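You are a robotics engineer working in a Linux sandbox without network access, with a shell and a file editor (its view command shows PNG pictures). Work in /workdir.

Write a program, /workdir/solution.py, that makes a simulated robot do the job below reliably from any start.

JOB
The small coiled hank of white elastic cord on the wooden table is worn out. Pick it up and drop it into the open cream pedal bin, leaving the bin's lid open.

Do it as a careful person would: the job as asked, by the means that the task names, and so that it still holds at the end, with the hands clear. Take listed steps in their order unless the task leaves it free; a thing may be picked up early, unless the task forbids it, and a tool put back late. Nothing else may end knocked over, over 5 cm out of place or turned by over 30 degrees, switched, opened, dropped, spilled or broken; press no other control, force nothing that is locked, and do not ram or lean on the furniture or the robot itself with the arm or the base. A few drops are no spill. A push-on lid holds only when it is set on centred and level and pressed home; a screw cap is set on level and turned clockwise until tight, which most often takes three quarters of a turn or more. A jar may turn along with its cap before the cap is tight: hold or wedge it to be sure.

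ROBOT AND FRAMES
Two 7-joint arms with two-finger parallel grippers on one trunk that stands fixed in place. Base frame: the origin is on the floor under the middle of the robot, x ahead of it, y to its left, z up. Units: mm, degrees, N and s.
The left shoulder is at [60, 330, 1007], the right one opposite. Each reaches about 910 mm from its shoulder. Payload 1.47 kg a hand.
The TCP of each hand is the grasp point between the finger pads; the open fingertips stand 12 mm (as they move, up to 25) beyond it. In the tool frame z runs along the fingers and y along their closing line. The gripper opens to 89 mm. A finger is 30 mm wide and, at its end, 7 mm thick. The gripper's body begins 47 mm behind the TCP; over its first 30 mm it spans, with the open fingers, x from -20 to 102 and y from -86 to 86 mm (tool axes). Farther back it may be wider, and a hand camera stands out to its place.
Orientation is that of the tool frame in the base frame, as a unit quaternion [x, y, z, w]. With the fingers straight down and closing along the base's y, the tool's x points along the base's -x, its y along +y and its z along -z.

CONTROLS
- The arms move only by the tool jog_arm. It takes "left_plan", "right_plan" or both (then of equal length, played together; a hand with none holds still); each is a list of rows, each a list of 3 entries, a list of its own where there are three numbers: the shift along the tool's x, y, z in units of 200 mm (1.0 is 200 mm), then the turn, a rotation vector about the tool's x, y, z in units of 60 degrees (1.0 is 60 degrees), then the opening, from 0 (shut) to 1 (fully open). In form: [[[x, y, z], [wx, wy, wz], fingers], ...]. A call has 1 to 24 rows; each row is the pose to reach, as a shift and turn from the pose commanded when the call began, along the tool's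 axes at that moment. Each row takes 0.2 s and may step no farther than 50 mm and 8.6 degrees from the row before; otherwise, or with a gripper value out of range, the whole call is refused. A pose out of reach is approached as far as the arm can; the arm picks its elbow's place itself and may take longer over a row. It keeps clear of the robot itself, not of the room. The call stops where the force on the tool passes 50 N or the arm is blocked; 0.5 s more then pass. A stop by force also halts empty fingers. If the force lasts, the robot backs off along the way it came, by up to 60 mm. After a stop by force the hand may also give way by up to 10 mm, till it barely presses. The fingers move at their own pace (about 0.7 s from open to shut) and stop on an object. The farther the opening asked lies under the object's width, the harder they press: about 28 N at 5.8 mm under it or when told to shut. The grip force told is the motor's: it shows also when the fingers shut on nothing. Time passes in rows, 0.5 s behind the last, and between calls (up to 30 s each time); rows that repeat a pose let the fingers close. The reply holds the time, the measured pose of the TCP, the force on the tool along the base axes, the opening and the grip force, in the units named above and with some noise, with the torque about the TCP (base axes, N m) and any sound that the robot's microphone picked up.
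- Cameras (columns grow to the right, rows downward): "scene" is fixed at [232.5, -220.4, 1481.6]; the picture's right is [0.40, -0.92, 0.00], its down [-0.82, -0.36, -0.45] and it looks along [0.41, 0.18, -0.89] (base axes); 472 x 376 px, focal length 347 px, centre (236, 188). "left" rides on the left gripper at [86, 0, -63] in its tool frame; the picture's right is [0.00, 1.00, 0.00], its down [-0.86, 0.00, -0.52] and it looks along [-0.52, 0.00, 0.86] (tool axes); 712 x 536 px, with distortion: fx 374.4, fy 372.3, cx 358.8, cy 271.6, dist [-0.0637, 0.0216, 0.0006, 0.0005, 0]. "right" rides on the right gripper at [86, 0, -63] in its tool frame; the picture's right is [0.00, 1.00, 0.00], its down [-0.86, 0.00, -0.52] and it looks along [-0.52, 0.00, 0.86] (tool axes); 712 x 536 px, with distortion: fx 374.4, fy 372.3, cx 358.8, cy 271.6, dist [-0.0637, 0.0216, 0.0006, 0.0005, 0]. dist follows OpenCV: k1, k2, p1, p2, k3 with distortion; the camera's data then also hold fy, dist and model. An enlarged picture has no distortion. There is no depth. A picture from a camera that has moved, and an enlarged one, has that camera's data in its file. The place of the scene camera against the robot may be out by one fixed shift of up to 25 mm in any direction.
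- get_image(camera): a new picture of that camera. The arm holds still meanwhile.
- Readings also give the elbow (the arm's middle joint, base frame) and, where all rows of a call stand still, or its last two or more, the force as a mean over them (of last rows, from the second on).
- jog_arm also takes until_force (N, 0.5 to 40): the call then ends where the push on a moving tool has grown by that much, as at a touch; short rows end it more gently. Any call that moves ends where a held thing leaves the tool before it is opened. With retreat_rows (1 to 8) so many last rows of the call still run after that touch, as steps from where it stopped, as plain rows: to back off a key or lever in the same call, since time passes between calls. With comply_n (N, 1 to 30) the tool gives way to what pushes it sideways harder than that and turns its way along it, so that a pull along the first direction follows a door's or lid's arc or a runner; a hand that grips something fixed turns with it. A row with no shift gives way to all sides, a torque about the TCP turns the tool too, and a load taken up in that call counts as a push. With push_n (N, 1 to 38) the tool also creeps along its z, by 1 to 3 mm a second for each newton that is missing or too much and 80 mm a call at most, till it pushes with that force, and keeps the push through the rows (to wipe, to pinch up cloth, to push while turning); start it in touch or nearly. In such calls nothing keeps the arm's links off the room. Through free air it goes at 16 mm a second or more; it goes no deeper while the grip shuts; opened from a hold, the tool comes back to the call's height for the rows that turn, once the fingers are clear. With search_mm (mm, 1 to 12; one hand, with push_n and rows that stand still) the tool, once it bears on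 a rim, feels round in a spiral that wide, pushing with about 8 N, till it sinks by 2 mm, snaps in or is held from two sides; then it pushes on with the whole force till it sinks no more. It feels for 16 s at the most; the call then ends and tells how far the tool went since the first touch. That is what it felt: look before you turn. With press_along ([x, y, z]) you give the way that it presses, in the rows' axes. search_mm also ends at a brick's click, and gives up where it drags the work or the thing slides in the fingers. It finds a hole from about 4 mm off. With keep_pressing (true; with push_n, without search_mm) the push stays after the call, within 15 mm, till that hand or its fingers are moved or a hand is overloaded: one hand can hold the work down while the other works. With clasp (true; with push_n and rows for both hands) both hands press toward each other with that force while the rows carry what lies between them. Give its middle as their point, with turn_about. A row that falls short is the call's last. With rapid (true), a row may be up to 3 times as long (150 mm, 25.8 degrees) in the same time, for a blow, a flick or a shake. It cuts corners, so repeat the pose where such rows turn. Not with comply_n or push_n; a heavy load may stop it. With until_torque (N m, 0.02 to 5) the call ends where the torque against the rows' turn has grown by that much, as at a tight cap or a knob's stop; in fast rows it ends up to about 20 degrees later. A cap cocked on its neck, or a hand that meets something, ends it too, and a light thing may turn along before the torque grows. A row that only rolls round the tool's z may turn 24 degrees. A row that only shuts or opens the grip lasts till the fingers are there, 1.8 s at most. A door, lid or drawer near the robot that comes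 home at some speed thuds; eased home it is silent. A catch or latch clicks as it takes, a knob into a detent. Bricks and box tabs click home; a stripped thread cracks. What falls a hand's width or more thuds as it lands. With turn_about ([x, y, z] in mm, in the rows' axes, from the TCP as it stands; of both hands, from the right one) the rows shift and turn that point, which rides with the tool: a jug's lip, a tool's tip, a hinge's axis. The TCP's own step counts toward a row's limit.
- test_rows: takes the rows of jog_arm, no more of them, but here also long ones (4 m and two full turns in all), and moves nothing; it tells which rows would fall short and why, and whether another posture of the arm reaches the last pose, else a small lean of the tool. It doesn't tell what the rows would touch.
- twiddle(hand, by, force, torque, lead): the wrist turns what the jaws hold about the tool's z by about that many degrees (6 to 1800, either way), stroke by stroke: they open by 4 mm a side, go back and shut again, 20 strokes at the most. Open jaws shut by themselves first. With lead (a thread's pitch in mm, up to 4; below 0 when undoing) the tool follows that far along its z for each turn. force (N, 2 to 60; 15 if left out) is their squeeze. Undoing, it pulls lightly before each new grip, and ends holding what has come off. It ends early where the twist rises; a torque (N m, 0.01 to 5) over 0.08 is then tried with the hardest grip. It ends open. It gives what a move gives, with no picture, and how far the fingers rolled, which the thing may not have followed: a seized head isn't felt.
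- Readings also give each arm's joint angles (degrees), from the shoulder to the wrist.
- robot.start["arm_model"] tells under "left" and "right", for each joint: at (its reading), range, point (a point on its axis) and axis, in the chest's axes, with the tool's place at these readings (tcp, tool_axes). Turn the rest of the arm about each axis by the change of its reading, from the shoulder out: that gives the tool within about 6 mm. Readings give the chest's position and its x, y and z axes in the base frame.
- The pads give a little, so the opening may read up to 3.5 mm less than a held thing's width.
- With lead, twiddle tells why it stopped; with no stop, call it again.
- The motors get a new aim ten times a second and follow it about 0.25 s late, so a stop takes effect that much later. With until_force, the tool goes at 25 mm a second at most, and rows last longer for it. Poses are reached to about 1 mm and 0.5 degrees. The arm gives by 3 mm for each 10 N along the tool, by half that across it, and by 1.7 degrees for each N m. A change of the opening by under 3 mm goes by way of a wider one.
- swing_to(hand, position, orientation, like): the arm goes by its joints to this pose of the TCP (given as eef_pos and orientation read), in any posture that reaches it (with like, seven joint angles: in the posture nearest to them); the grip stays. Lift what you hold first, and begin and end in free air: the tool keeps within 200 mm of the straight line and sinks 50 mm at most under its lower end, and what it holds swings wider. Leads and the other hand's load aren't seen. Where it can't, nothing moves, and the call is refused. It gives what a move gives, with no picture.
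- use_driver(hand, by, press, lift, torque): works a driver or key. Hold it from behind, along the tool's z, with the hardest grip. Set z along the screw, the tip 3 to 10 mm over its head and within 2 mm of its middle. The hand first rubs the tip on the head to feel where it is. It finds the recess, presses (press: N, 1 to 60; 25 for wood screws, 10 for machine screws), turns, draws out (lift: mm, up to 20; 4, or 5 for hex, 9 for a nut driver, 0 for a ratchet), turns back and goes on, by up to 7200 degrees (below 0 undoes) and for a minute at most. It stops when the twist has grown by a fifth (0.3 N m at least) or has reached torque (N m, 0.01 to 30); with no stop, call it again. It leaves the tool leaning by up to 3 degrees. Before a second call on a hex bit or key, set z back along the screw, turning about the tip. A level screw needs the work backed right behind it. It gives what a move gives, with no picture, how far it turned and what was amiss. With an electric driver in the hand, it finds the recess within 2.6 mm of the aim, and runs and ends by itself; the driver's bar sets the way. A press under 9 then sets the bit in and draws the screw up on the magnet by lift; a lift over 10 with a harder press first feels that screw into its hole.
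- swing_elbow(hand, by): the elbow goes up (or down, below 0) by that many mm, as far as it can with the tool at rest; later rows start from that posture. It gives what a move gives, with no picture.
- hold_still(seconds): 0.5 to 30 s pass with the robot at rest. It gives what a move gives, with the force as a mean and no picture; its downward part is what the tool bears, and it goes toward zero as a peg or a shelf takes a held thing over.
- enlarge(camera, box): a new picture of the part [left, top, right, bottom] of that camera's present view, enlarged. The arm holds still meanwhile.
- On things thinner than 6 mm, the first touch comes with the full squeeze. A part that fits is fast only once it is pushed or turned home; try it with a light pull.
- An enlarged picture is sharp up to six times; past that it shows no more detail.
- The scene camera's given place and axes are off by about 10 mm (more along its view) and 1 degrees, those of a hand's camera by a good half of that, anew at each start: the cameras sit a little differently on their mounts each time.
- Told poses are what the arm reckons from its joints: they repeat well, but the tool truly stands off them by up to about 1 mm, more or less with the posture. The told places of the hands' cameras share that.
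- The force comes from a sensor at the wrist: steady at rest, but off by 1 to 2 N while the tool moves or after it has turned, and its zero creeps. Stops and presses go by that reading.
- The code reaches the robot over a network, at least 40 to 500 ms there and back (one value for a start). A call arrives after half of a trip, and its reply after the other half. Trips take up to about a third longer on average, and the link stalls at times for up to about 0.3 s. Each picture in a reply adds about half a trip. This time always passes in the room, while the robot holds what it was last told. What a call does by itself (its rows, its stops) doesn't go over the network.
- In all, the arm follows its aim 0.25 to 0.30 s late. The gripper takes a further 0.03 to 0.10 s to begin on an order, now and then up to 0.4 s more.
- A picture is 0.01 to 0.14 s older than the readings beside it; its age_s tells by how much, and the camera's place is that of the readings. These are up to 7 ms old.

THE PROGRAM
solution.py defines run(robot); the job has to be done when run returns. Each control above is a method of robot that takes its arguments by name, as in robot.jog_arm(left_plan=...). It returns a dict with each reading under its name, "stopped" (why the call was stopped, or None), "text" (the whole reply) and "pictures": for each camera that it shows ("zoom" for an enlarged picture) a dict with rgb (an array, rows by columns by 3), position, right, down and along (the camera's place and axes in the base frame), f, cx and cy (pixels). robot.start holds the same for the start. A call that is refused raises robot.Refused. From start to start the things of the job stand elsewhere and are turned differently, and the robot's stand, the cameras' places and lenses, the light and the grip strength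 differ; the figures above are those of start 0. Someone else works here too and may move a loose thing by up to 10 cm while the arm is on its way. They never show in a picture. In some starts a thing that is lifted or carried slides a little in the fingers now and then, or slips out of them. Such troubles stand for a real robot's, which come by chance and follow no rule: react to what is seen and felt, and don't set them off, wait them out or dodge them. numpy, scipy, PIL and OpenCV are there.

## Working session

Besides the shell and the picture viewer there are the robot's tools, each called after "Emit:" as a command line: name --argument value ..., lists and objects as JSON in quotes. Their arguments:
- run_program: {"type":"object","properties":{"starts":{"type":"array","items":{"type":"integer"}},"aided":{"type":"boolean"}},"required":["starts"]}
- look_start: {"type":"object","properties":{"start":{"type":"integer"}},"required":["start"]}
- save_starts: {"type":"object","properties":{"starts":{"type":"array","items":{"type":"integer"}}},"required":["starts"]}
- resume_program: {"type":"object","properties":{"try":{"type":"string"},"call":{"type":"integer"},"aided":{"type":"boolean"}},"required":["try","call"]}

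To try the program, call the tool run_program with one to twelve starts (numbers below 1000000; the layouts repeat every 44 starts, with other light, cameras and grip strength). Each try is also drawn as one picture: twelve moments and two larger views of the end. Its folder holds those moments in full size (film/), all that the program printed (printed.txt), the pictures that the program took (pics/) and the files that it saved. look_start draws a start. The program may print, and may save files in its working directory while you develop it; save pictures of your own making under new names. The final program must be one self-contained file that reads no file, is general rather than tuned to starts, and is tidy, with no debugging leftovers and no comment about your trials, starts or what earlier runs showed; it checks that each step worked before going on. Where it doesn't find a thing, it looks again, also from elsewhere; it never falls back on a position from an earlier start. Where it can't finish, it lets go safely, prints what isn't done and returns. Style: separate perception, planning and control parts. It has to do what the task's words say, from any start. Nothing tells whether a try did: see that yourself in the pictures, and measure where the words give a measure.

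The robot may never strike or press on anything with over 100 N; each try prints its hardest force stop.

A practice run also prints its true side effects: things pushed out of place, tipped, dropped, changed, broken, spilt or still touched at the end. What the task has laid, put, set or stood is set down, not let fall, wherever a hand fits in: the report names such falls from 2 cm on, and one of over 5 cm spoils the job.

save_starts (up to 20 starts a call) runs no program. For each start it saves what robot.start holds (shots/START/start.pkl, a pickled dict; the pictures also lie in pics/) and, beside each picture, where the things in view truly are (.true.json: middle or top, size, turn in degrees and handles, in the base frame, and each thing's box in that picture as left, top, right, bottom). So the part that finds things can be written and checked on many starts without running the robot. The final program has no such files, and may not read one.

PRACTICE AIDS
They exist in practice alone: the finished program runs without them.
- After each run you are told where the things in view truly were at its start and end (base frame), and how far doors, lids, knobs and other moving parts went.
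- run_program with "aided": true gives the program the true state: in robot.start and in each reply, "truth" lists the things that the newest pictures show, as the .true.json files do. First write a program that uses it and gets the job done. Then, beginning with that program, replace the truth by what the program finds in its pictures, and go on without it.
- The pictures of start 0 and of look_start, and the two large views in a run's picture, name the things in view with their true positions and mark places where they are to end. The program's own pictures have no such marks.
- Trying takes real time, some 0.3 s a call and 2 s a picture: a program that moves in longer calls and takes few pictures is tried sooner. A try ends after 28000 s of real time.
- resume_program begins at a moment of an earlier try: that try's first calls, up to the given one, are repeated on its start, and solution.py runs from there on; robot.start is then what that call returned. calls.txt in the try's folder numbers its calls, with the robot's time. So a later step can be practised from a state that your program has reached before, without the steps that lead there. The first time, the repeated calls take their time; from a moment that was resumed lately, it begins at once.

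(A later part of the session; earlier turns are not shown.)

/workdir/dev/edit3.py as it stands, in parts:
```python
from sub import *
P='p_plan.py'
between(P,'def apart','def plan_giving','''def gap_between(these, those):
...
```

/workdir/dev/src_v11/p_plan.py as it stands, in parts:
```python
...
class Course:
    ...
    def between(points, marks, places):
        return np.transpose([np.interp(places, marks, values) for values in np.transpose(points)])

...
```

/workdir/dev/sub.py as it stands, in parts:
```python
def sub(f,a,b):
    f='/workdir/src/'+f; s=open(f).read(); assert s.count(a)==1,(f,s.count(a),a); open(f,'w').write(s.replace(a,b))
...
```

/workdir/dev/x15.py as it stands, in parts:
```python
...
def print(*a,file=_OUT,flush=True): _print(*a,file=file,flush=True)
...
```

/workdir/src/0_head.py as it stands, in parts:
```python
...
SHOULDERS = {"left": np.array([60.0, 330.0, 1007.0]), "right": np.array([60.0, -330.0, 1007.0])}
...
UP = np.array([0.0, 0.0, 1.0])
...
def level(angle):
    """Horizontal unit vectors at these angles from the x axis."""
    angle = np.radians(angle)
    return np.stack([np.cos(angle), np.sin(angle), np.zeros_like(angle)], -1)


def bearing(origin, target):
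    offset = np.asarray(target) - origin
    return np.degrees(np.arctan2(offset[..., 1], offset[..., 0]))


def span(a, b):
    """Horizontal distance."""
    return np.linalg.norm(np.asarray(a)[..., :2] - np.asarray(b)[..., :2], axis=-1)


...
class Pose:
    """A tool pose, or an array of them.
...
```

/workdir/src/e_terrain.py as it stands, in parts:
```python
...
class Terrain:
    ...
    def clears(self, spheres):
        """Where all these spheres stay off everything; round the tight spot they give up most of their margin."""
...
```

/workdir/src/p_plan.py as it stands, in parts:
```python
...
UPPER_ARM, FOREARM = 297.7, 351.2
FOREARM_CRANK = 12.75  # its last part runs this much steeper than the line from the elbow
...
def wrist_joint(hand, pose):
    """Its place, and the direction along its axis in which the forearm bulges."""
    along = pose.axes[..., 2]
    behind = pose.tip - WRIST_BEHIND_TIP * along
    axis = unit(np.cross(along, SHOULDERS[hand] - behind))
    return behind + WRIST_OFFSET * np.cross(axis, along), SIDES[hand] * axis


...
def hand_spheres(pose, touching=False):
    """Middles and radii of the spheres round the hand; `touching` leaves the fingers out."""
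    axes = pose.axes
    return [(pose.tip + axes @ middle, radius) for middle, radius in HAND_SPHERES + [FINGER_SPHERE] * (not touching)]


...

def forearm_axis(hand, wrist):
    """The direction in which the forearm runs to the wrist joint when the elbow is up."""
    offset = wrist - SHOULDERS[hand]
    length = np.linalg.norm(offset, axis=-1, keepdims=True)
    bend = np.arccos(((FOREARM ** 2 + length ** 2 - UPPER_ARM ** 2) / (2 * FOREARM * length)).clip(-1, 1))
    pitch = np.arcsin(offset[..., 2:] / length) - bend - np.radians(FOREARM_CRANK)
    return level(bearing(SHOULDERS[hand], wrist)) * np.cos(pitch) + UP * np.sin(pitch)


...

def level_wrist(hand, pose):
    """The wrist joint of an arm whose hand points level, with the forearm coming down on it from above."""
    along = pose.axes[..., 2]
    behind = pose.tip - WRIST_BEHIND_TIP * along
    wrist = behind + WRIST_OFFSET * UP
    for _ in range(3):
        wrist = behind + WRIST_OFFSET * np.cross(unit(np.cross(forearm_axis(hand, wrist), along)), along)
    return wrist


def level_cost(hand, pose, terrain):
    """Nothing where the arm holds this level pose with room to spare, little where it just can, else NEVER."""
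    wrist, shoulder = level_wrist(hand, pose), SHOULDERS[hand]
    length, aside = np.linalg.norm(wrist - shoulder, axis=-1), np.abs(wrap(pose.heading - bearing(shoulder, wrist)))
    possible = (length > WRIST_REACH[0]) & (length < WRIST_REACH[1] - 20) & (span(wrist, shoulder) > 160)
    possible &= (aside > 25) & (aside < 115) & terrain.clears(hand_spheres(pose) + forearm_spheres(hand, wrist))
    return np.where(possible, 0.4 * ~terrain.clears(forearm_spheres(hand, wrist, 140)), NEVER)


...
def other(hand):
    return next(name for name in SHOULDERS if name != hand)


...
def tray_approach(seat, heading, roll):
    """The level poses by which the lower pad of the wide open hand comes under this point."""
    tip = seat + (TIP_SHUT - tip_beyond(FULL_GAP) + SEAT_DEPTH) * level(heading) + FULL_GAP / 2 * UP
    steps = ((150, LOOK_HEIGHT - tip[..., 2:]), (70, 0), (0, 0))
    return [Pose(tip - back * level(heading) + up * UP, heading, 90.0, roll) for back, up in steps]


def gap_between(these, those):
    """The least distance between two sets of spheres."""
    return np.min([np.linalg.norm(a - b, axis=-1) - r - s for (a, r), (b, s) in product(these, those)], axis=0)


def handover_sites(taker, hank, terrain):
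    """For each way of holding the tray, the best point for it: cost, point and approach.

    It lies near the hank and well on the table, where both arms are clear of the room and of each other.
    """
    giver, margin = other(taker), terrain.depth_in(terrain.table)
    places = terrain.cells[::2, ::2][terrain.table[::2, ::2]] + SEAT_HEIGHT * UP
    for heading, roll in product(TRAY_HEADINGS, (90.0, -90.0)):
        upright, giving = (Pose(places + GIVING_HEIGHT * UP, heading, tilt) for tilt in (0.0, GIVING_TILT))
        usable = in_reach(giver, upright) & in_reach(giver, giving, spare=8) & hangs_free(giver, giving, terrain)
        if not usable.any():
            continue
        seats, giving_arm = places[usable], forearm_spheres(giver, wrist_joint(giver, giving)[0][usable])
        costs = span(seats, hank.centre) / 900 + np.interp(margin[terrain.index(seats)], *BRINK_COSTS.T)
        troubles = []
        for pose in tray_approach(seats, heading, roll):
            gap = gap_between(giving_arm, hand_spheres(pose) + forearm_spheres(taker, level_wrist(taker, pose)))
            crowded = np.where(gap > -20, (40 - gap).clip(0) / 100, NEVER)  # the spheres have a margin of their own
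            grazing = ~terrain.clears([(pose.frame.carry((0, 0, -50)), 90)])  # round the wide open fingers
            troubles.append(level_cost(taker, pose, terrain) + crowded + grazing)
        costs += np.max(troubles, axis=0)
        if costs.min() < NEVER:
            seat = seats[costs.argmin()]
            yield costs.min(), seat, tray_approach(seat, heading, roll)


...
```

```bash
cd /workdir/dev && cat > edit4.py <<'E'
from sub import *
P='p_plan.py'
between(P,'def forearm_axis','def level_wrist','''def forearm_axis(hand, wrist, crank=FOREARM_CRANK):
    """The direction in which the forearm runs to the wrist joint when the elbow is up."""
    offset = wrist - SHOULDERS[hand]
    length = np.linalg.norm(offset, axis=-1, keepdims=True)
    bend = np.arccos(((FOREARM ** 2 + length ** 2 - UPPER_ARM ** 2) / (2 * FOREARM * length)).clip(-1, 1))
    pitch = np.arcsin(offset[..., 2:] / length) - bend - np.radians(crank)
    return level(bearing(SHOULDERS[hand], wrist)) * np.cos(pitch) + UP * np.sin(pitch)


def forearm_spheres(hand, wrist, radius=100):
    axis = forearm_axis(hand, wrist)
    return [(wrist - back * axis, radius) for back in (0, 80, 160, 240)]


def arm_spheres(hand, wrist):
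    """Spheres round the whole arm, from the wrist joint to the shoulder."""
    elbow = wrist - FOREARM * forearm_axis(hand, wrist, crank=0)
    return forearm_spheres(hand, wrist) + [(centre, 100) for centre in np.linspace(elbow, SHOULDERS[hand], 4)]


''')
sub(P,'''    possible &= (aside > 25) & (aside < 115) & terrain.clears(hand_spheres(pose) + forearm_spheres(hand, wrist))
''','''    possible &= (aside > 25) & (aside < 115) & (span(wrist, SHOULDERS[other(hand)]) > 220)
    possible &= terrain.clears(hand_spheres(pose) + forearm_spheres(hand, wrist))
''')
sub(P,'forearm_spheres(giver, wrist_joint','arm_spheres(giver, wrist_joint')
sub(P,'forearm_spheres(taker, level_wrist','arm_spheres(taker, level_wrist')
E
python edit4.py && cat > t72.py <<'E'
from t68 import *
def g(seat,b,roll):
    seat=np.array([*seat,820.]); G=Pose(seat+29*UP,float(b),-30.); A=arm_spheres('left',wrist_joint('left',G)[0])
    print(seat,b,roll,[ (round(gap_between(A,hand_spheres(q)+arm_spheres('right',level_wrist('right',q)))), level_wrist('right',q).round().tolist()) for q in tray_approach(seat,float(b),float(roll))])
print('refused'); g((460,260),12,-90); g((440,280),-12,-90)
print('ok'); g((620,200),24,90); g((460,260),78,90); g((720,80),78,90); g((700,240),66,90)
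E
python t72.py; grep -h "^plan_job" ../runs/072_start1{76,87,93}/trace.txt | cut -c1-330; sed -n '/^hand_over/,$p' ../runs/072_start187/trace.txt | cut -c1-230
```

```text
refused
[460. 260. 820.] 12 -90 [(-45, [90.0, 121.0, 1122.0]), (16, [164.0, 157.0, 930.0]), (49, [233.0, 169.0, 928.0])]
[440. 280. 820.] -12 -90 [(-148, [43.0, 290.0, 1097.0]), (-74, [123.0, 284.0, 908.0]), (-25, [192.0, 270.0, 909.0])]
ok
[620. 200. 820.] 24 90 [(38, [280.0, 2.0, 1138.0]), (113, [345.0, 54.0, 937.0]), (103, [410.0, 79.0, 936.0])]
[460. 260. 820.] 78 90 [(141, [334.0, -113.0, 1136.0]), (168, [376.0, -40.0, 938.0]), (129, [387.0, 29.0, 937.0])]
[720.  80. 820.] 78 90 [(156, [576.0, -289.0, 1117.0]), (172, [607.0, -214.0, 923.0]), (132, [618.0, -145.0, 919.0])]
[700. 240. 820.] 66 90 [(130, [493.0, -96.0, 1130.0]), (166, [540.0, -29.0, 931.0]), (127, [560.0, 39.0, 925.0])]
plan_job(Hank([690.6  73.  754.1] yaw -60 side 1 sc 0.77), left, [], 0, 0) -> Plan(left>right cost 0.87 n 7 Pose([690.6  73.  795.6] 90 0)..Pose([721.1  82.7 844.4] 78 -30)) TRAY Pose([726.5 110.4 863.8] 78 90 r90) END Pose([ 530.  -212.   488.8] 66 90 r90)
plan_job(Hank([601.  325.6 754.9] yaw 12 side 1 sc 0.75), left, [], 0, 0) -> Plan(left>right cost 0.85 n 8 Pose([601.  325.6 796.4] -18 0)..Pose([620.  200.6 845.4] 24 -30)) TRAY Pose([648.4 212.6 863.3] 24 90 r90) END Pose([ 510.  -360.   488.3] -48 90 r90)
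plan_job(Hank([904.8 286.6 749.9] yaw -4 side 1 sc 0.79), left, [], 0, 0) -> Plan(left>right cost 2.65 n 17 Pose([904.8 286.6 791.4] -18 40)..Pose([723.4 111.1 836.7] 72 -30)) TRAY Pose([729.6 129.6 861.6] 72 90 r90) END Pose([ 458.  -292.   486.6] 72 90 r90)
hand_over(left, right, Plan(left>right cost 0.85 n 8 Pose([601.  325.6 796.4] -18 0)..Pose([620.  200.6 845.4] 24 -30)) TRAY Pose([648.4 212.6 863.3] 24 90 r90) END Pose([ 510.  -360.   488.3] -48 90 r90)) ...
    #61 t101.2 jog_arm left n7 [631.6, 206.0, 868.6] ask 23.8 gap 26.3 gf 7.5 F [0.1, -0.4, 0.0] el [ 328.  298. 1133.] q [  8  55  -4  51  18 101  28]  
  follow(left, [7: ..Pose([620.  200.6 845.4] 24 -30)]) -> True
  holds(left) -> True
  #62 t103.1 jog_arm right n3 [330.2, -600.0, 1100.3] ask 88.9 gap 88.8 gf 0.0 F [1.8, -1.9, -5.2] el [  28. -302. 1302.] q [-43 -18  -1 114  -1  85   0]  
    #63 t106.9 swing_to right n0 [487.7, 141.5, 1075.0] ask 0.0 gap 88.8 gf 0.1 F [-2.6, 5.4, 5.6] el [ 109. -263. 1293.] q [  48    6    9  123 -135   50 -124]  
  swing(right, Pose([ 511.4  151.6 1075. ] 24 90 r90)) -> True
    #64 t110.0 jog_arm right n11 [625.1, 202.2, 863.7] ask 88.9 gap 88.8 gf 0.1 F [-2.9, 5.4, 5.9] el [ 240. -141. 1150.] q [  45   51    5   90 -150   57 -112]  
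  follow(right, [Pose([584.5 184.2 863.3] 24 90 r90), Pose([648.4 212.6 863.3] 24 90 r90)]) -> True
    #65 t111.1 jog_arm left n1 [632.2, 205.9, 854.3] ask 23.8 gap 26.3 gf 7.1 F [0.1, -0.1, 0.0] el [ 329.  298. 1130.] q [ 8 55 -4 52 18 99 27]  
  follow(left, [Pose([620.  200.6 830.9] 24 -30)]) -> True
  #66 t112.7 jog_arm left n3 [631.8, 205.9, 854.1] ask 36.3 gap 35.9 gf 0.0 F [0.0, -0.4, -0.2] el [ 329.  297. 1131.] q [ 8 55 -4 52 18 99 27]  
    #67 t113.8 jog_arm left n1 [640.6, 210.0, 870.5] ask 36.3 gap 35.9 gf 0.0 F [-0.4, -0.4, -0.4] el [ 336.  301. 1115.] q [  7  59  -3  44  17 104  28]  
  follow(left, [Pose([629.2 204.7 848.2] 24 -30)]) -> True
    #68 t115.8 jog_arm right n5 [561.2, 173.7, 863.3] ask 88.9 gap 88.8 gf 0.0 F [-3.3, 5.4, 6.1] el [ 212. -151. 1190.] q [  48   42    5  108 -148   65 -109]  
  follow(right, [Pose([584.5 184.2 863.3] 24 90 r90)]) -> True
  #69 t117.8 jog_arm right n3 [561.3, 173.5, 863.1] ask 3.5 gap 5.9 gf 8.2 F [-2.8, 5.4, 5.6] el [ 212. -151. 1190.] q [  49   42    5  108 -148   65 -109]  
    #70 t119.4 jog_arm left n3 [638.6, 210.5, 932.1] ask 36.3 gap 35.9 gf 0.0 F [-0.3, 0.0, -0.3] el [ 342.  311. 1100.] q [  2  62  13  29   6 115  35]  ['left hand out of reach, approached as far as the arm can: row 2 (row 2: th
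  follow(left, [Pose([629.2 204.7 958.2] 24 -30)]) -> False
  #71 t121.1 jog_arm left n3 [638.4, 210.1, 932.0] ask 55.0 gap 54.8 gf 0.0 F [0.1, -0.1, -0.5] el [ 342.  311. 1100.] q [  2  62  13  29   6 115  35]  
  plan_travel(left, Pose([627.1 205.2 910.1] 24 -30), Pose([ 578.2  215.9 1075. ] -12 30)) -> [11: ..Pose([ 578.2  215.9 1075. ] -12 30)]
    #72 t124.6 jog_arm left n12 [565.8, 219.0, 1096.9] ask 55.0 gap 54.8 gf 0.1 F [0.2, 0.1, 0.2] el [  35.  317. 1303.] q [ -3 -15  14 122   6  42  -5]  
  follow(left, [11: ..Pose([ 578.2  215.9 1075. ] -12 30)]) -> True
    #73 t127.3 swing_to left n0 [331.3, 599.5, 1100.7] ask 0.0 gap 54.8 gf 0.1 F [-0.1, -0.4, 0.0] el [  29.  303. 1302.] q [-43 -18  -1 113   0  85   0]  
  swing(left, Pose([ 330.  600. 1075.] 45 0)) -> True
  holds(right) -> True
hand_over -> True
deliver(right, [25: ..Pose([ 510.  -360.   488.3] -48 90 r90)]) ...
  bin_is_in_place() ...
    #74 get_image {'camera': 'scene'} T[ela [563.0, 174.0, 863.0] 52.0] T[ped [514.0, -362.0, 172.0] 134.0]
    bin_mouths([ 510. -360.  345.], 150, 0.5) -> [[ 526. -348.  345.]]
  bin_is_in_place -> True
    #75 t133.6 jog_arm right n24 [494.9, -319.4, 863.5] ask 3.5 gap 5.9 gf 8.0 F [-2.6, 4.3, 4.0] el [ 187. -233. 1258.] q [  38   22   -3  146  -99   87 -101]  
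    #76 t138.2 jog_arm right n19 [493.3, -341.2, 489.0] ask 3.5 gap 5.9 gf 8.0 F [-2.4, 4.4, 4.0] el [ 293. -170.  912.] q [ 35  98  -2  87 -97  89 -84]  
  follow(right, [22: ..Pose([ 510.  -360.   488.3] -48 90 r90)]) -> True
    holds(right) -> True
      #77 t141.3 jog_arm right n11 [492.4, -340.8, 487.8] ask 3.5 gap 5.9 gf 8.3 F [-0.6, 3.5, 1.0] el [ 300. -182.  911.] q [  32   99    1   87 -100   93   -5]  
    follow(right, [Pose([ 510.  -360.   488.3] -48 90 r170)]) -> True
    #78 t143.3 jog_arm right n3 [492.9, -340.7, 488.2] ask 55.0 gap 55.1 gf 0.1 F [-0.9, 3.7, 0.9] el [ 300. -182.  913.] q [  32   98    1   87 -101   92   -5]  ['heard: thud']
  let_go(right) -> None
    #79 t144.6 jog_arm right n2 [492.9, -340.7, 488.2] ask 55.0 gap 55.1 gf 0.2 F [-1.0, 3.6, 1.1] el [ 300. -182.  913.] q [  32   98    1   87 -101   92   -5]  
  holds(right) -> False
    #80 t151.1 jog_arm right n24 [511.6, -169.4, 863.9] ask 55.0 gap 55.1 gf 0.1 F [-2.8, 4.7, 4.6] el [ 178. -207. 1251.] q [  45   25    3  141 -108   87 -104]  
    #81 t155.0 jog_arm right n11 [625.0, 202.2, 863.7] ask 55.0 gap 55.1 gf 0.0 F [-2.9, 5.2, 5.8] el [ 237. -139. 1151.] q [  46   51    4   90 -150   56 -112]  
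  follow(right, [25: ..Pose([648.4 212.6 863.3] 24 90 r90)]) -> True
      #82 t156.3 jog_arm right n2 [625.1, 202.1, 863.6] ask 55.0 gap 55.1 gf 0.0 F [-2.7, 5.1, 5.8] el [ 237. -139. 1151.] q [  46   51    4   90 -150   56 -112]  
    holds(right) -> False
        #83 t157.6 jog_arm right n2 [625.1, 202.1, 863.6] ask 55.0 gap 55.1 gf 0.0 F [-2.8, 5.2, 5.7] el [ 237. -139. 1151.] q [  46   51    4   90 -150   56 -112]  
      holds(right) -> False
      #84 t159.0 jog_arm right n3 [625.1, 202.1, 863.6] ask 55.0 gap 55.1 gf 0.2 F [-2.8, 5.3, 5.9] el [ 237. -139. 1151.] q [  46   51    4   90 -150   56 -112]  
    let_go(right) -> None
      #85 t160.1 jog_arm right n1 [625.1, 202.1, 863.6] ask 55.0 gap 55.1 gf 0.0 F [-2.7, 5.3, 5.8] el [ 237. -139. 1151.] q [  46   51    4   90 -150   56 -112]  
    follow(right, [Pose([648.4 212.6 863.3] 24 90 r90)]) -> True
  set_down(right) -> None
  shows_in_bin() ...
    survey(right, [ 510. -360.  345.]) ...
        #86 t162.0 jog_arm right n5 [625.0, 201.9, 1073.8] ask 55.0 gap 55.1 gf 0.1 F [-2.7, 4.9, 6.0] el [ 195. -193. 1234.] q [  44   30    4   89 -138   38 -128]  
      follow(right, [Pose([ 648.4  212.6 1075. ] 24 90 r90)]) -> True
        #87 t165.8 swing_to right n0 [449.2, -325.6, 1096.8] ask 0.0 gap 55.1 gf 0.1 F [2.5, -3.2, -6.2] el [ -91. -332. 1263.] q [  1 -41   1 142  -3  49   7]  
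      swing(right, Pose([ 462.1 -326.7 1075. ] -4 30)) -> True
      #88 t167.8 hold_still right n0 [449.3, -325.7, 1096.8] ask 0.0 gap 55.1 gf 0.0 F [2.7, -3.3, -6.5] el [ -90. -332. 1264.] q [  1 -40   1 142  -3  49   7]  
      #89 get_image {'camera': 'right'} T[ela [521.0, -342.0, 26.0] -54.0] T[ped [514.0, -362.0, 172.0] 134.0]
        #90 t169.8 jog_arm right n2 [445.6, -386.1, 1096.9] ask 55.0 gap 55.1 gf 0.1 F [2.5, -2.8, -6.3] el [ -93. -336. 1263.] q [  0 -41  -7 142  -4  49  -2]  
      follow(right, [Pose([ 458.1 -386.6 1075. ] -4 30)]) -> True
      #91 t171.8 hold_still right n0 [445.7, -385.9, 1096.9] ask 0.0 gap 55.1 gf 0.1 F [2.6, -3.1, -6.4] el [ -92. -336. 1263.] q [  0 -41  -7 142  -4  49  -1]  
      #92 get_image {'camera': 'right'} T[ela [521.0, -342.0, 26.0] -54.0] T[ped [514.0, -362.0, 172.0] 134.0]
    survey -> [, arr(222830, 3)]
    #93 t174.9 hold_still right n0 [445.7, -385.9, 1096.9] ask 0.0 gap 55.1 gf 0.1 F [2.6, -3.1, -6.5] el [ -92. -336. 1263.] q [  0 -41  -7 142  -4  49  -1]  
    #94 get_image {'camera': 'right'} T[ela [521.0, -342.0, 26.0] -54.0] T[ped [514.0, -362.0, 172.0] 134.0]
    #95 enlarge {'camera': 'right', 'box': [290, 213, 409, 302]} T[ela [521.0, -342.0, 26.0] -54.0] T[ped [514.0, -362.0, 172.0] 134.0]
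    band_shows_in(Bin([ 510. -360.  345.] 225.0)) -> True
  shows_in_bin -> True
deliver -> True
  #96 t178.1 jog_arm left n2 [330.2, 600.3, 1100.3] ask 55.0 gap 54.8 gf 0.2 F [-0.2, -0.3, 0.3] el [  29.  303. 1302.] q [-43 -18  -2 114   0  85   0]  
holds(left) -> False
  #97 t179.4 jog_arm right n2 [445.7, -385.9, 1096.9] ask 55.0 gap 55.1 gf 0.1 F [2.7, -3.1, -6.5] el [ -92. -336. 1263.] q [  0 -41  -7 142  -4  49  -1]  
holds(right) -> False
  #98 t181.5 swing_to right n0 [329.6, -599.8, 1100.1] ask 0.0 gap 55.1 gf 0.0 F [1.9, -1.7, -5.3] el [  28. -302. 1302.] q [-43 -18  -1 114   0  85   0]  
swing(right, Pose([ 330. -600. 1075.] -45 0)) -> True
```

```bash
cd /workdir && wc -l src/*.py && cat src/p_plan.py
```

```text
  123 src/0_head.py
   80 src/a_view.py
   25 src/b_stereo.py
   94 src/c_hank.py
   76 src/d_bin.py
  119 src/e_terrain.py
  478 src/p_plan.py
  186 src/r_arm.py
  266 src/s_job.py
 1447 total
# ------------------------------------------------------------------------------------------------ planning

WRIST_BEHIND_TIP = 272.0
WRIST_OFFSET = 76.0  # of the wrist joint from the tool's axis
WRIST_REACH = (230.0, 647.0)  # from the shoulder
UPPER_ARM, FOREARM = 297.7, 351.2
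FOREARM_CRANK = 12.75  # its last part runs this much steeper than the line from the elbow
MOST_TWIST = 125.0  # of the heading against the arm's own direction

# Spheres round the hand, with a margin: middle from the fingertips along the tool's axes, and radius.
FINGER_SPHERE = ((0, 0, -25), 35)
HAND_SPHERES = [((0, 30, -75), 40), ((0, -30, -75), 40), ((86, 0, -91), 55), ((50, 0, -125), 55),
                ((0, 0, -135), 65), ((0, 0, -205), 85), ((0, 0, -WRIST_BEHIND_TIP), 85)]
# Round wrist and forearm: middle from the wrist joint toward the shoulder and outward, and radius.
WRIST_SPHERES = [(0, 0, 90), (0, 55, 80), (80, 55, 75), (80, 0, 85), (160, 25, 90), (240, 0, 90)]

HEADINGS, TILTS = np.meshgrid(np.arange(-204, 205, 6.0), np.arange(-30, 56, 5.0), indexing="ij")
TURN_COSTS = 0.004 * np.hypot(*(np.indices((3, 3)) - 1))
# How poorly the hank sits between the pads, by the angle of their closing line from the tail's normal.
SEAT_COSTS = np.array([(-90, 3.4), (-75, 4.2), (-60, 4.2), (-44, 2.6), (-28, 1.0), (-12, 0.15), (0, 0.0), (12, 0.3),
                       (30, 1.3), (45, 2.6), (58, 2.1), (76, 2.1), (90, 3.4)])
# How far behind the hank's outermost points the lowest corner of the pads is set, by their tilt.
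CORNER_LEADS = np.array([(0, 12.0), (5, 7.0), (15, 3.5), (30, 1.5), (55, -1.0)])
# How poor it is to let the hank go at this height: it should land softly.
FALL_COSTS = np.array([(380, 0.0), (520, 0.15), (590, 0.8), (680, 5.0), (800, 8.0)])
# How poor it is to hand it over this far inside the table's edge, over which it might bounce.
BRINK_COSTS = np.array([(0, 1.0), (50, 0.55), (100, 0.25), (170, 0.0)])
WORTH_SEEKING = 0.4  # a search ends when it can't gain more than this
RELAY_COST = 1.0
DIRECT_COST = 3.5  # of crossing the floor with the hank merely pinched by its rim
NEVER = 1e6

STRIDE = 44.0
GROUND_CLEARANCE = 1.5  # of the fingertips before they feel for the ground
CARRY_HEIGHT = 45.0  # and while they carry
LOOK_HEIGHT = 1075.0  # of the fingertips, above all that stands in the room
LOWEST_RELEASE = BIN_HEIGHT + 35

TRAY_HEADINGS = np.arange(-132, 133, 6.0)
SEAT_HEIGHT = 70.0  # of the pad that the hank is laid on, above the table
SEAT_DEPTH = 18.0  # of the hank's middle behind the end of that pad
GIVING_HEIGHT = 14.5  # of the hank's middle above that pad when it is let go
GIVING_TILT = -30.0  # leans the giving hand away from the other one's upper finger
TIPPING_ROLL = 170.0  # of a level hand whose pads stand about upright

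WORK_MIDDLE, WORK_RADIUS = np.array([650.0, 0.0, 0.0]), 800.0
SEARCH_PLACES = [np.array([x, y, 0.0]) for y in (150, -250, 550) for x in (750, 450)]


@dataclass
class Handover:
    """One hand lays the hank on the lower pad of the other, which is held level like a tray.

    Between level pads it stays put even when it slides, so it crosses the floor safely.
    """
    giving: Pose
    approach: list  # of the taking hand: where it swings in, where it shuts, and the tray pose
    carry: list  # from the tray pose to low over the bin


@dataclass
class Plan:
    """Poses from above the hank to the handover, to above a spot on the table for a relay, or to low over the bin."""
    hand: str
    poses: list
    cost: float
    next_hand: str = None
    handover: Handover = None


def unit(vectors):
    return vectors / np.linalg.norm(vectors, axis=-1, keepdims=True)


def cheapest(costs):
    return np.unravel_index(costs.argmin(), costs.shape)


def wrist_joint(hand, pose):
    """Its place, and the direction along its axis in which the forearm bulges."""
    along = pose.axes[..., 2]
    behind = pose.tip - WRIST_BEHIND_TIP * along
    axis = unit(np.cross(along, SHOULDERS[hand] - behind))
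    return behind + WRIST_OFFSET * np.cross(axis, along), SIDES[hand] * axis


def stretch(hand, pose):
    return np.linalg.norm(wrist_joint(hand, pose)[0] - SHOULDERS[hand], axis=-1)


def in_reach(hand, pose, spare=0.0):
    length, twist = stretch(hand, pose), np.abs(pose.heading - bearing(SHOULDERS[hand], pose.tip))
    return (length > WRIST_REACH[0]) & (length < WRIST_REACH[1] - spare) & (twist < MOST_TWIST)


def hand_spheres(pose, touching=False):
    """Middles and radii of the spheres round the hand; `touching` leaves the fingers out."""
    axes = pose.axes
    return [(pose.tip + axes @ middle, radius) for middle, radius in HAND_SPHERES + [FINGER_SPHERE] * (not touching)]


def hangs_free(hand, pose, terrain, touching=False):
    """Whether the arm reaches this downward pose with its hand and forearm off the room."""
    wrist, outward = wrist_joint(hand, pose)
    inward = unit(SHOULDERS[hand] - wrist)
    spheres = [(wrist + back * inward + aside * outward, radius) for back, aside, radius in WRIST_SPHERES]
    return in_reach(hand, pose) & terrain.clears(spheres + hand_spheres(pose, touching))


def forearm_axis(hand, wrist, crank=FOREARM_CRANK):
    """The direction in which the forearm runs to the wrist joint when the elbow is up."""
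    offset = wrist - SHOULDERS[hand]
    length = np.linalg.norm(offset, axis=-1, keepdims=True)
    bend = np.arccos(((FOREARM ** 2 + length ** 2 - UPPER_ARM ** 2) / (2 * FOREARM * length)).clip(-1, 1))
    pitch = np.arcsin(offset[..., 2:] / length) - bend - np.radians(crank)
    return level(bearing(SHOULDERS[hand], wrist)) * np.cos(pitch) + UP * np.sin(pitch)


def forearm_spheres(hand, wrist, radius=100):
    axis = forearm_axis(hand, wrist)
    return [(wrist - back * axis, radius) for back in (0, 80, 160, 240)]


def arm_spheres(hand, wrist):
    """Spheres round the whole arm, from the wrist joint to the shoulder."""
    elbow = wrist - FOREARM * forearm_axis(hand, wrist, crank=0)
    return forearm_spheres(hand, wrist) + [(centre, 100) for centre in np.linspace(elbow, SHOULDERS[hand], 4)]


def level_wrist(hand, pose):
    """The wrist joint of an arm whose hand points level, with the forearm coming down on it from above."""
    along = pose.axes[..., 2]
    behind = pose.tip - WRIST_BEHIND_TIP * along
    wrist = behind + WRIST_OFFSET * UP
    for _ in range(3):
        wrist = behind + WRIST_OFFSET * np.cross(unit(np.cross(forearm_axis(hand, wrist), along)), along)
    return wrist


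def level_cost(hand, pose, terrain):
    """Nothing where the arm holds this level pose with room to spare, little where it just can, else NEVER."""
    wrist, shoulder = level_wrist(hand, pose), SHOULDERS[hand]
    length, aside = np.linalg.norm(wrist - shoulder, axis=-1), np.abs(wrap(pose.heading - bearing(shoulder, wrist)))
    possible = (length > WRIST_REACH[0]) & (length < WRIST_REACH[1] - 20) & (span(wrist, shoulder) > 160)
    possible &= (aside > 25) & (aside < 115) & (span(wrist, SHOULDERS[other(hand)]) > 220)
    possible &= terrain.clears(hand_spheres(pose) + forearm_spheres(hand, wrist))
    return np.where(possible, 0.4 * ~terrain.clears(forearm_spheres(hand, wrist, 140)), NEVER)


def posture(hand, pose):
    """Rough joint angles for the pose, with the elbow up."""
    side = SIDES[hand]
    if not pose.roll:
        direction = bearing(SHOULDERS[hand], pose.frame.origin)
        return np.array([-side * direction, 15, 0, 105, 0, 55, side * wrap(pose.heading - direction)])
    direction = bearing(SHOULDERS[hand], level_wrist(hand, pose))
    inward = np.sign(-side * wrap(pose.heading - direction))
    return np.array([-side * direction, 0, 0, 130, 130 * inward, 60, side * pose.roll + 25 * inward])


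def strides(*corners):
    """Points along straight legs between the corners, at most one stride apart."""
    points = [corners[0]]
    for a, b in zip(corners, corners[1:]):
        points += list(np.linspace(a, b, int(np.ceil(np.linalg.norm(b - a) / STRIDE - 1e-6)) + 1)[1:])
    return points


def paced(poses, stride):
    """The poses after the first, filled in so that no step is longer than the stride or turns too far."""
    steps = []
    for a, b in zip(poses, poses[1:]):
        angles = np.array([(pose.heading, pose.tilt, pose.roll) for pose in (a, b)])
        length, turn = np.linalg.norm(b.frame.origin - a.frame.origin), np.linalg.norm(angles[1] - angles[0])
        for share in np.linspace(0, 1, int(max(length / stride, turn / 7.9)) + 2)[1:]:
            steps.append(Pose(a.tip + share * (b.tip - a.tip), *(angles[0] + share * (angles[1] - angles[0]))))
    return steps


def cost_off(heading, tilt):
    """A cost for every orientation that grows with its difference from the given one."""
    return np.hypot(HEADINGS - heading, TILTS - tilt)


def plan_course(hand, tips, terrain, start_costs, end_costs, wait_costs):
    """The cheapest way to turn the tool while its tip passes through these points: poses and cost, or (None, NEVER).

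    `end_costs[i]` is the cost of ending at point i in each orientation, `wait_costs[i]` that of turning there.
    """
    def after_turn(costs):
        return ndimage.grey_erosion(costs, structure=-TURN_COSTS, mode="constant", cval=NEVER)

    to_go = [np.full(HEADINGS.shape, NEVER)] * (len(tips) + 1)
    for i in reversed(range(len(tips))):
        barred = NEVER * ~hangs_free(hand, Pose(tips[i], HEADINGS, TILTS), terrain)
        cost, last = np.maximum(np.minimum(end_costs[i], after_turn(to_go[i + 1])), barred), None
        while not np.array_equal(cost, last):
            cost, last = np.maximum(np.minimum(cost, after_turn(cost) + wait_costs[i]), barred), cost
        to_go[i] = cost
    totals = start_costs + to_go[0]
    if totals.min() >= NEVER:
        return None, NEVER
    i, (row, column), poses = 0, cheapest(totals), []
    while True:
        poses.append(Pose(tips[i], HEADINGS[row, column], TILTS[row, column]))
        if np.broadcast_to(end_costs[i], totals.shape)[row, column] <= to_go[i][row, column]:
            return poses, float(totals.min())
        options = np.array([np.pad(cost, 1, constant_values=NEVER)[row:row + 3, column:column + 3] + TURN_COSTS
                            for cost in (to_go[i] + wait_costs[i], to_go[i + 1])])
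        advance, down, right = cheapest(options)
        i, row, column = i + advance, row + down - 1, column + right - 1


def plan_travel(hand, start, goal, terrain):
    """Poses that take the hand from one pose to another, going up and down at the lower end as steeply as it can."""
    low, high = sorted((start.tip, goal.tip), key=lambda tip: tip[2])
    for share in (0.7, 0.35, 0.0):
        tips = strides(start.tip, low + share * (high[2] - low[2]) * UP, goal.tip)
        end_costs = [NEVER] * (len(tips) - 1) + [cost_off(goal.heading, goal.tilt)]
        start_costs = cost_off(start.heading, start.tilt)
        poses, cost = plan_course(hand, tips, terrain, start_costs, end_costs, [0.02] * len(tips))
        if cost < 25:
            return poses[1:-1] + [goal]
    return None


def split_way(poses, here):
    """The poses that were passed on the way here, last first, and those that are still to come."""
    marks = np.array([pose.frame.carry((100, 0, 0)) for pose in [here, *poses]])  # off the axis, so that turns count
    nearest = np.linalg.norm(marks[1:] - marks[0], axis=1).argmin()
    return poses[nearest::-1], poses[nearest + 1:]


def other(hand):
    return next(name for name in SHOULDERS if name != hand)


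def nearest_hand(place):
    return min(SHOULDERS, key=lambda hand: span(SHOULDERS[hand], place))


def parking_pose(hand):
    return Pose(np.array([330.0, 600.0 * SIDES[hand], LOOK_HEIGHT]), 45.0 * SIDES[hand], 0.0)


def overhead_pose(hand, target):
    """A pose from which the hand camera looks straight down, as nearly above the target as the arm reaches."""
    heading = bearing(SHOULDERS[hand], target)
    distances = np.arange(max(span(SHOULDERS[hand], target) - 50, 340), 250, -10)
    tips = (at_height(SHOULDERS[hand] + distance * level(heading), LOOK_HEIGHT) for distance in distances)
    return next(pose for pose in (Pose(tip, heading, 30.0) for tip in tips) if in_reach(hand, pose, spare=44))


def stereo_poses(hand, target):
    pose = overhead_pose(hand, target)
    return [replace(pose, tip=pose.tip + aside * level(pose.heading + 90)) for aside in (30, -30)]


def plan_rise(hand, start, terrain):
    """Poses up to the look height: round what is known to stand there, else straight up and within reach."""
    if start.roll:
        return [replace(start, tip=at_height(start.tip, LOOK_HEIGHT))]
    way = terrain and plan_travel(hand, start, overhead_pose(hand, start.tip), terrain)
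    shoulder = SHOULDERS[hand]
    top = shoulder + min(span(shoulder, start.tip), 480) * level(bearing(shoulder, start.tip))
    return way or [replace(start, tip=at_height(top, LOOK_HEIGHT))]


def grasp_pose(hank, heading, tilt):
    """The pose just clear of the ground in which the lowest parts of the pads face the hank's outermost points."""
    ahead, across = level(heading), level(heading + 90)
    outline = hank.outline - hank.centre
    along, depth = ahead @ outline.T, across @ outline.T
    middle = (depth.max(-1) + depth.min(-1)) / 2
    weights = [np.exp(side * depth / 0.7) for side in (1, -1)]
    contact = sum((weight * along).sum(-1) / weight.sum(-1) for weight in weights) / 2
    corner = contact - np.interp(tilt, *CORNER_LEADS.T)
    pose = Pose(at_height(hank.centre, hank.ground + GROUND_CLEARANCE), heading, tilt)
    offset = middle[..., None] * across + corner[..., None] * ahead + FINGER_WIDTH / 2 * pose.axes[..., 0]
    return replace(pose, tip=pose.tip + offset)


def footing_cost(poses, hank, terrain):
    """How badly the ends of the open fingers would stand on something beside the hank, or off the table."""
    ends = np.array([poses.tip + poses.axes @ (x, y, 0) for x in np.linspace(-18, 18, 7) for y in (-38, -26, 26, 38)])
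    steps = np.interp(hank.relief(ends), (4.5, 8, 100), (0, 13, 105))  # low relief is noise; steps get a margin
    overlap = (steps - (ends[..., 2] - hank.ground).clip(min=0)).max(0)
    return 0.4 * overlap.clip(0, 15) + 0.3 * (terrain.top[terrain.index(ends)] < hank.ground - 20).mean(0)


def grasp_costs(hand, hank, terrain, missed=()):
    """For each orientation: how poorly the pads would hold the hank, NEVER where the hand can't get there."""
    poses = grasp_pose(hank, HEADINGS, TILTS)
    off_tail = wrap(hank.side * (HEADINGS + 90 - hank.yaw) - TAIL_NORMAL, 180)
    costs = np.interp(off_tail, *SEAT_COSTS.T) + footing_cost(poses, hank, terrain)
    costs += 0.7 * (TILTS / 30) ** 2 + np.abs(HEADINGS - bearing(SHOULDERS[hand], hank.centre)) / 500
    for miss in missed:
        costs += (np.abs(wrap(HEADINGS - miss.heading, 180)) < 9) + 0.3 * (np.abs(TILTS - miss.tilt) < 8)
    costs += np.interp(stretch(hand, poses) - WRIST_REACH[1], (-10, 0), (0, 0.5))
    return np.where((TILTS >= 0) & hangs_free(hand, poses, terrain, touching=True), costs, NEVER)


def plan_nudge(hand, hank, terrain):
    """The poses behind and beyond the hank between which the fingers push it toward open table, or None."""
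    directions = np.arange(0, 360, 15.0)
    room = terrain.depth_in(terrain.bare)[terrain.index(hank.centre + 60 * level(directions))]
    direction, middle = directions[room.argmax()], grasp_pose(hank, HEADINGS, TILTS)
    ends = [replace(middle, tip=middle.tip + by * level(direction)) for by in (-28, 22)]
    possible = np.all([hangs_free(hand, end, terrain, touching=True) for end in ends], axis=0)
    if room.max() < 25 or not possible.any():
        return None
    costs = np.abs(TILTS) + np.abs(wrap(HEADINGS + 90 - direction, 180)) / 3
    best = cheapest(np.where(possible, costs, NEVER))
    return [Pose(end.tip[best], HEADINGS[best], TILTS[best]) for end in ends]


def safest_way(start, goal, terrain):
    """Points at the height of `start` along which a slip does the least harm, and the cost of turning at each."""
    risk = terrain.slip_risk()
    options = np.vstack([terrain.cells[terrain.depth_in(terrain.table) >= terrain.BRINK], start])
    shares = np.linspace(0, 1, 30)[:, None, None]
    totals = sum(risk[terrain.index(end + shares * (options - end))].mean(0) * span(options, end)
                 for end in (start, goal))
    corner = options[(totals + 2 * STRIDE * risk[terrain.index(options)]).argmin()]
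    tips = strides(start, at_height(corner, start[2]), at_height(goal, start[2]))
    return tips, [0.01 + 0.2 * risk[terrain.index(tip)] for tip in tips]


def drop_points(bin_):
    return np.vstack([bin_.centre, bin_.centre + 45 * level(np.arange(0, 360, 60.0))])


def release_cost(tip, bin_):
    return np.interp(tip[..., 2], *FALL_COSTS.T) + span(tip, bin_.centre) / 150


def tipped(pose, share=1.0):
    """The level pose rolled, camera downward, until the pads stand upright, or part of that way."""
    return replace(pose, roll=pose.roll + share * (np.copysign(TIPPING_ROLL, pose.roll) - pose.roll))


def plan_carry(hand, start, terrain):
    """The best way for a level hand to rise, run to above the bin and sink low: poses and cost, or (None, NEVER)."""
    shares, best = np.linspace(0, 1, 20)[:, None, None], (None, NEVER)
    for lift in (0, 100, 200):
        top = start.raised(lift)
        over = np.array([[at_height(drop, top.tip[2])] for drop in drop_points(terrain.bin)])
        run = replace(top, tip=top.tip + shares[..., None] * (over - top.tip),
                      heading=top.heading + shares * (TRAY_HEADINGS - top.heading))
        sinks = np.arange(0, top.tip[2] - LOWEST_RELEASE, 25)
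        ends = replace(top, tip=over - sinks[:, None, None, None] * UP, heading=TRAY_HEADINGS)
        costs = np.max([level_cost(hand, tipped(ends, share), terrain) for share in (0.5, 1)], axis=0)
        costs += level_cost(hand, run, terrain).max(0) + np.maximum.accumulate(level_cost(hand, ends, terrain))
        costs += release_cost(ends.tip, terrain.bin) + np.abs(TRAY_HEADINGS - top.heading) / 600 + lift / 300
        if costs.min() < best[1]:
            sink, drop, turn = cheapest(costs)
            arrival = replace(top, tip=over[drop, 0], heading=TRAY_HEADINGS[turn])
            best = [start, top, arrival, arrival.raised(-sinks[sink])], float(costs.min())
    return best


def tray_approach(seat, heading, roll):
    """The level poses by which the lower pad of the wide open hand comes under this point."""
    tip = seat + (TIP_SHUT - tip_beyond(FULL_GAP) + SEAT_DEPTH) * level(heading) + FULL_GAP / 2 * UP
    steps = ((150, LOOK_HEIGHT - tip[..., 2:]), (70, 0), (0, 0))
    return [Pose(tip - back * level(heading) + up * UP, heading, 90.0, roll) for back, up in steps]


def gap_between(these, those):
    """The least distance between two sets of spheres."""
    return np.min([np.linalg.norm(a - b, axis=-1) - r - s for (a, r), (b, s) in product(these, those)], axis=0)


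def handover_sites(taker, hank, terrain):
    """For each way of holding the tray, the best point for it: cost, point and approach.

    It lies near the hank and well on the table, where both arms are clear of the room and of each other.
    """
    giver, margin = other(taker), terrain.depth_in(terrain.table)
    places = terrain.cells[::2, ::2][terrain.table[::2, ::2]] + SEAT_HEIGHT * UP
    for heading, roll in product(TRAY_HEADINGS, (90.0, -90.0)):
        upright, giving = (Pose(places + GIVING_HEIGHT * UP, heading, tilt) for tilt in (0.0, GIVING_TILT))
        usable = in_reach(giver, upright) & in_reach(giver, giving, spare=8) & hangs_free(giver, giving, terrain)
        if not usable.any():
            continue
        seats, giving_arm = places[usable], arm_spheres(giver, wrist_joint(giver, giving)[0][usable])
        costs = span(seats, hank.centre) / 900 + np.interp(margin[terrain.index(seats)], *BRINK_COSTS.T)
        troubles = []
        for pose in tray_approach(seats, heading, roll):
            gap = gap_between(giving_arm, hand_spheres(pose) + arm_spheres(taker, level_wrist(taker, pose)))
            crowded = np.where(gap > -20, (40 - gap).clip(0) / 100, NEVER)  # the spheres have a margin of their own
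            grazing = ~terrain.clears([(pose.frame.carry((0, 0, -50)), 90)])  # round the wide open fingers
            troubles.append(level_cost(taker, pose, terrain) + crowded + grazing)
        costs += np.max(troubles, axis=0)
        if costs.min() < NEVER:
            seat = seats[costs.argmin()]
            yield costs.min(), seat, tray_approach(seat, heading, roll)


def plan_giving(hand, hank, grasps, terrain, seat, heading):
    """The poses from above the hank to where it is let go onto the tray, and their cost; or (None, NEVER)."""
    tips, wait_costs = safest_way(at_height(hank.centre, hank.ground + CARRY_HEIGHT), seat, terrain)
    climb = strides(tips[-1], seat + 2 * GIVING_HEIGHT * UP)[1:]
    end_costs = [NEVER] * (len(tips) + len(climb) - 1) + [NEVER * (cost_off(heading, GIVING_TILT) > 0)]
    poses, cost = plan_course(hand, tips + climb, terrain, grasps, end_costs, wait_costs + [0.05] * len(climb))
    if poses:
        grasp = grasp_pose(hank, poses[0].heading, poses[0].tilt)
        held = poses[-1].axes @ ((hank.centre - grasp.tip) @ grasp.axes)
        giving = replace(poses[-1], tip=seat + GIVING_HEIGHT * UP - held)
        poses[-1:] = giving.raised(GIVING_HEIGHT), giving
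    return poses, cost


def plan_handover(giver, hank, grasps, terrain):
    """The best way for one hand to pick the hank up and give it to the other, which takes it to the bin."""
    taker, best, to_beat = other(giver), None, NEVER
    for site_cost, seat, approach in sorted(handover_sites(taker, hank, terrain), key=lambda site: site[0]):
        if site_cost + grasps.min() + WORTH_SEEKING > to_beat:
            break
        carry, carry_cost = plan_carry(taker, approach[1], terrain)
        if site_cost + carry_cost + grasps.min() < to_beat:
            poses, cost = plan_giving(giver, hank, grasps, terrain, seat, approach[2].heading)
            if site_cost + carry_cost + cost < to_beat:
                to_beat, carry = site_cost + carry_cost + cost, [approach[2], *paced([approach[2], *carry], STRIDE)]
                best = Plan(giver, poses[:-1], to_beat, taker, Handover(poses[-1], approach, carry))
    return best


def plan_direct(hand, hank, grasps, terrain):
    """The best way for one hand to take the hank to the bin all by itself."""
    start, plans = at_height(hank.centre, hank.ground + CARRY_HEIGHT), []
    for drop in drop_points(terrain.bin):
        tips, wait_costs = safest_way(start, drop, terrain)
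        descent = strides(tips[-1], at_height(drop, LOWEST_RELEASE))[1:]
        end_costs = [NEVER] * len(tips) + [release_cost(tip, terrain.bin) for tip in descent]
        poses, cost = plan_course(hand, tips + descent, terrain, grasps, end_costs, wait_costs + [0.05] * len(descent))
        plans.append(poses and Plan(hand, poses, DIRECT_COST + cost))
    return best_of(plans)


def plan_relay(hand, hank, grasps, terrain, next_hand):
    """The best way to lay the hank on bare table, where the next hand can take it well and hand it over."""
    room, margin = terrain.depth_in(terrain.bare), terrain.depth_in(terrain.table)
    spots, cramped = terrain.cells[room > 50], ((90 - room).clip(0) + 3 * (terrain.BRINK - margin).clip(0))[room > 50]
    if not len(spots):
        return None
    reach_costs = sum(span(spots, SHOULDERS[name]).clip(min=limit) for name, limit in ((next_hand, 600), (hand, 720)))
    spot, first = spots[(reach_costs + 0.3 * span(spots, hank.centre) + cramped).argmin()], cheapest(grasps)
    facing = bearing(SHOULDERS[next_hand], spot)
    moved = Hank(at_height(spot, hank.centre[2]), facing + 90 - hank.side * TAIL_NORMAL, hank.side)
    tips, wait_costs = safest_way(at_height(hank.centre, hank.ground + CARRY_HEIGHT), spot, terrain)
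    askew = np.abs(wrap(hank.yaw + HEADINGS - HEADINGS[first] - moved.yaw, 180))
    end_costs = [NEVER] * (len(tips) - 1) + [askew / 60 + np.abs(TILTS - TILTS[first]) / 10]
    start_costs = np.where(grasps == grasps[first], grasps, NEVER)
    poses, cost = plan_course(hand, tips, terrain, start_costs, end_costs, wait_costs)
    onward = poses and plan_handover(next_hand, moved, grasp_costs(next_hand, moved, terrain), terrain)
    return onward and Plan(hand, poses, RELAY_COST + cost + onward.cost, next_hand)


def best_of(plans):
    return min(filter(None, plans), key=lambda plan: plan.cost, default=None)


def plan_job(hank, terrain, ready_hand, missed, relays, setbacks):
    """The best plan for the hank as it lies, or None.

    The hand that is already there is preferred; relays that were made and handovers that failed count against more.
    """
    grasps = {hand: grasp_costs(hand, hank, terrain, missed) + 0.15 * (hand != ready_hand) for hand in SHOULDERS}
    planners = [(plan_handover, 0.0, 1.5 * setbacks), (plan_direct, DIRECT_COST, 0.0)]
    planners += [(partial(plan_relay, next_hand=name), RELAY_COST, 1.5 * (relays + setbacks)) for name in SHOULDERS]
    best = None
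    for (planner, least_cost, penalty), hand in product(planners, sorted(grasps, key=lambda name: grasps[name].min())):
        if grasps[hand].min() + least_cost + penalty < (best.cost if best else NEVER):
            best = best_of([best, planner(hand, hank, grasps[hand] + penalty, terrain)])
    return best
```

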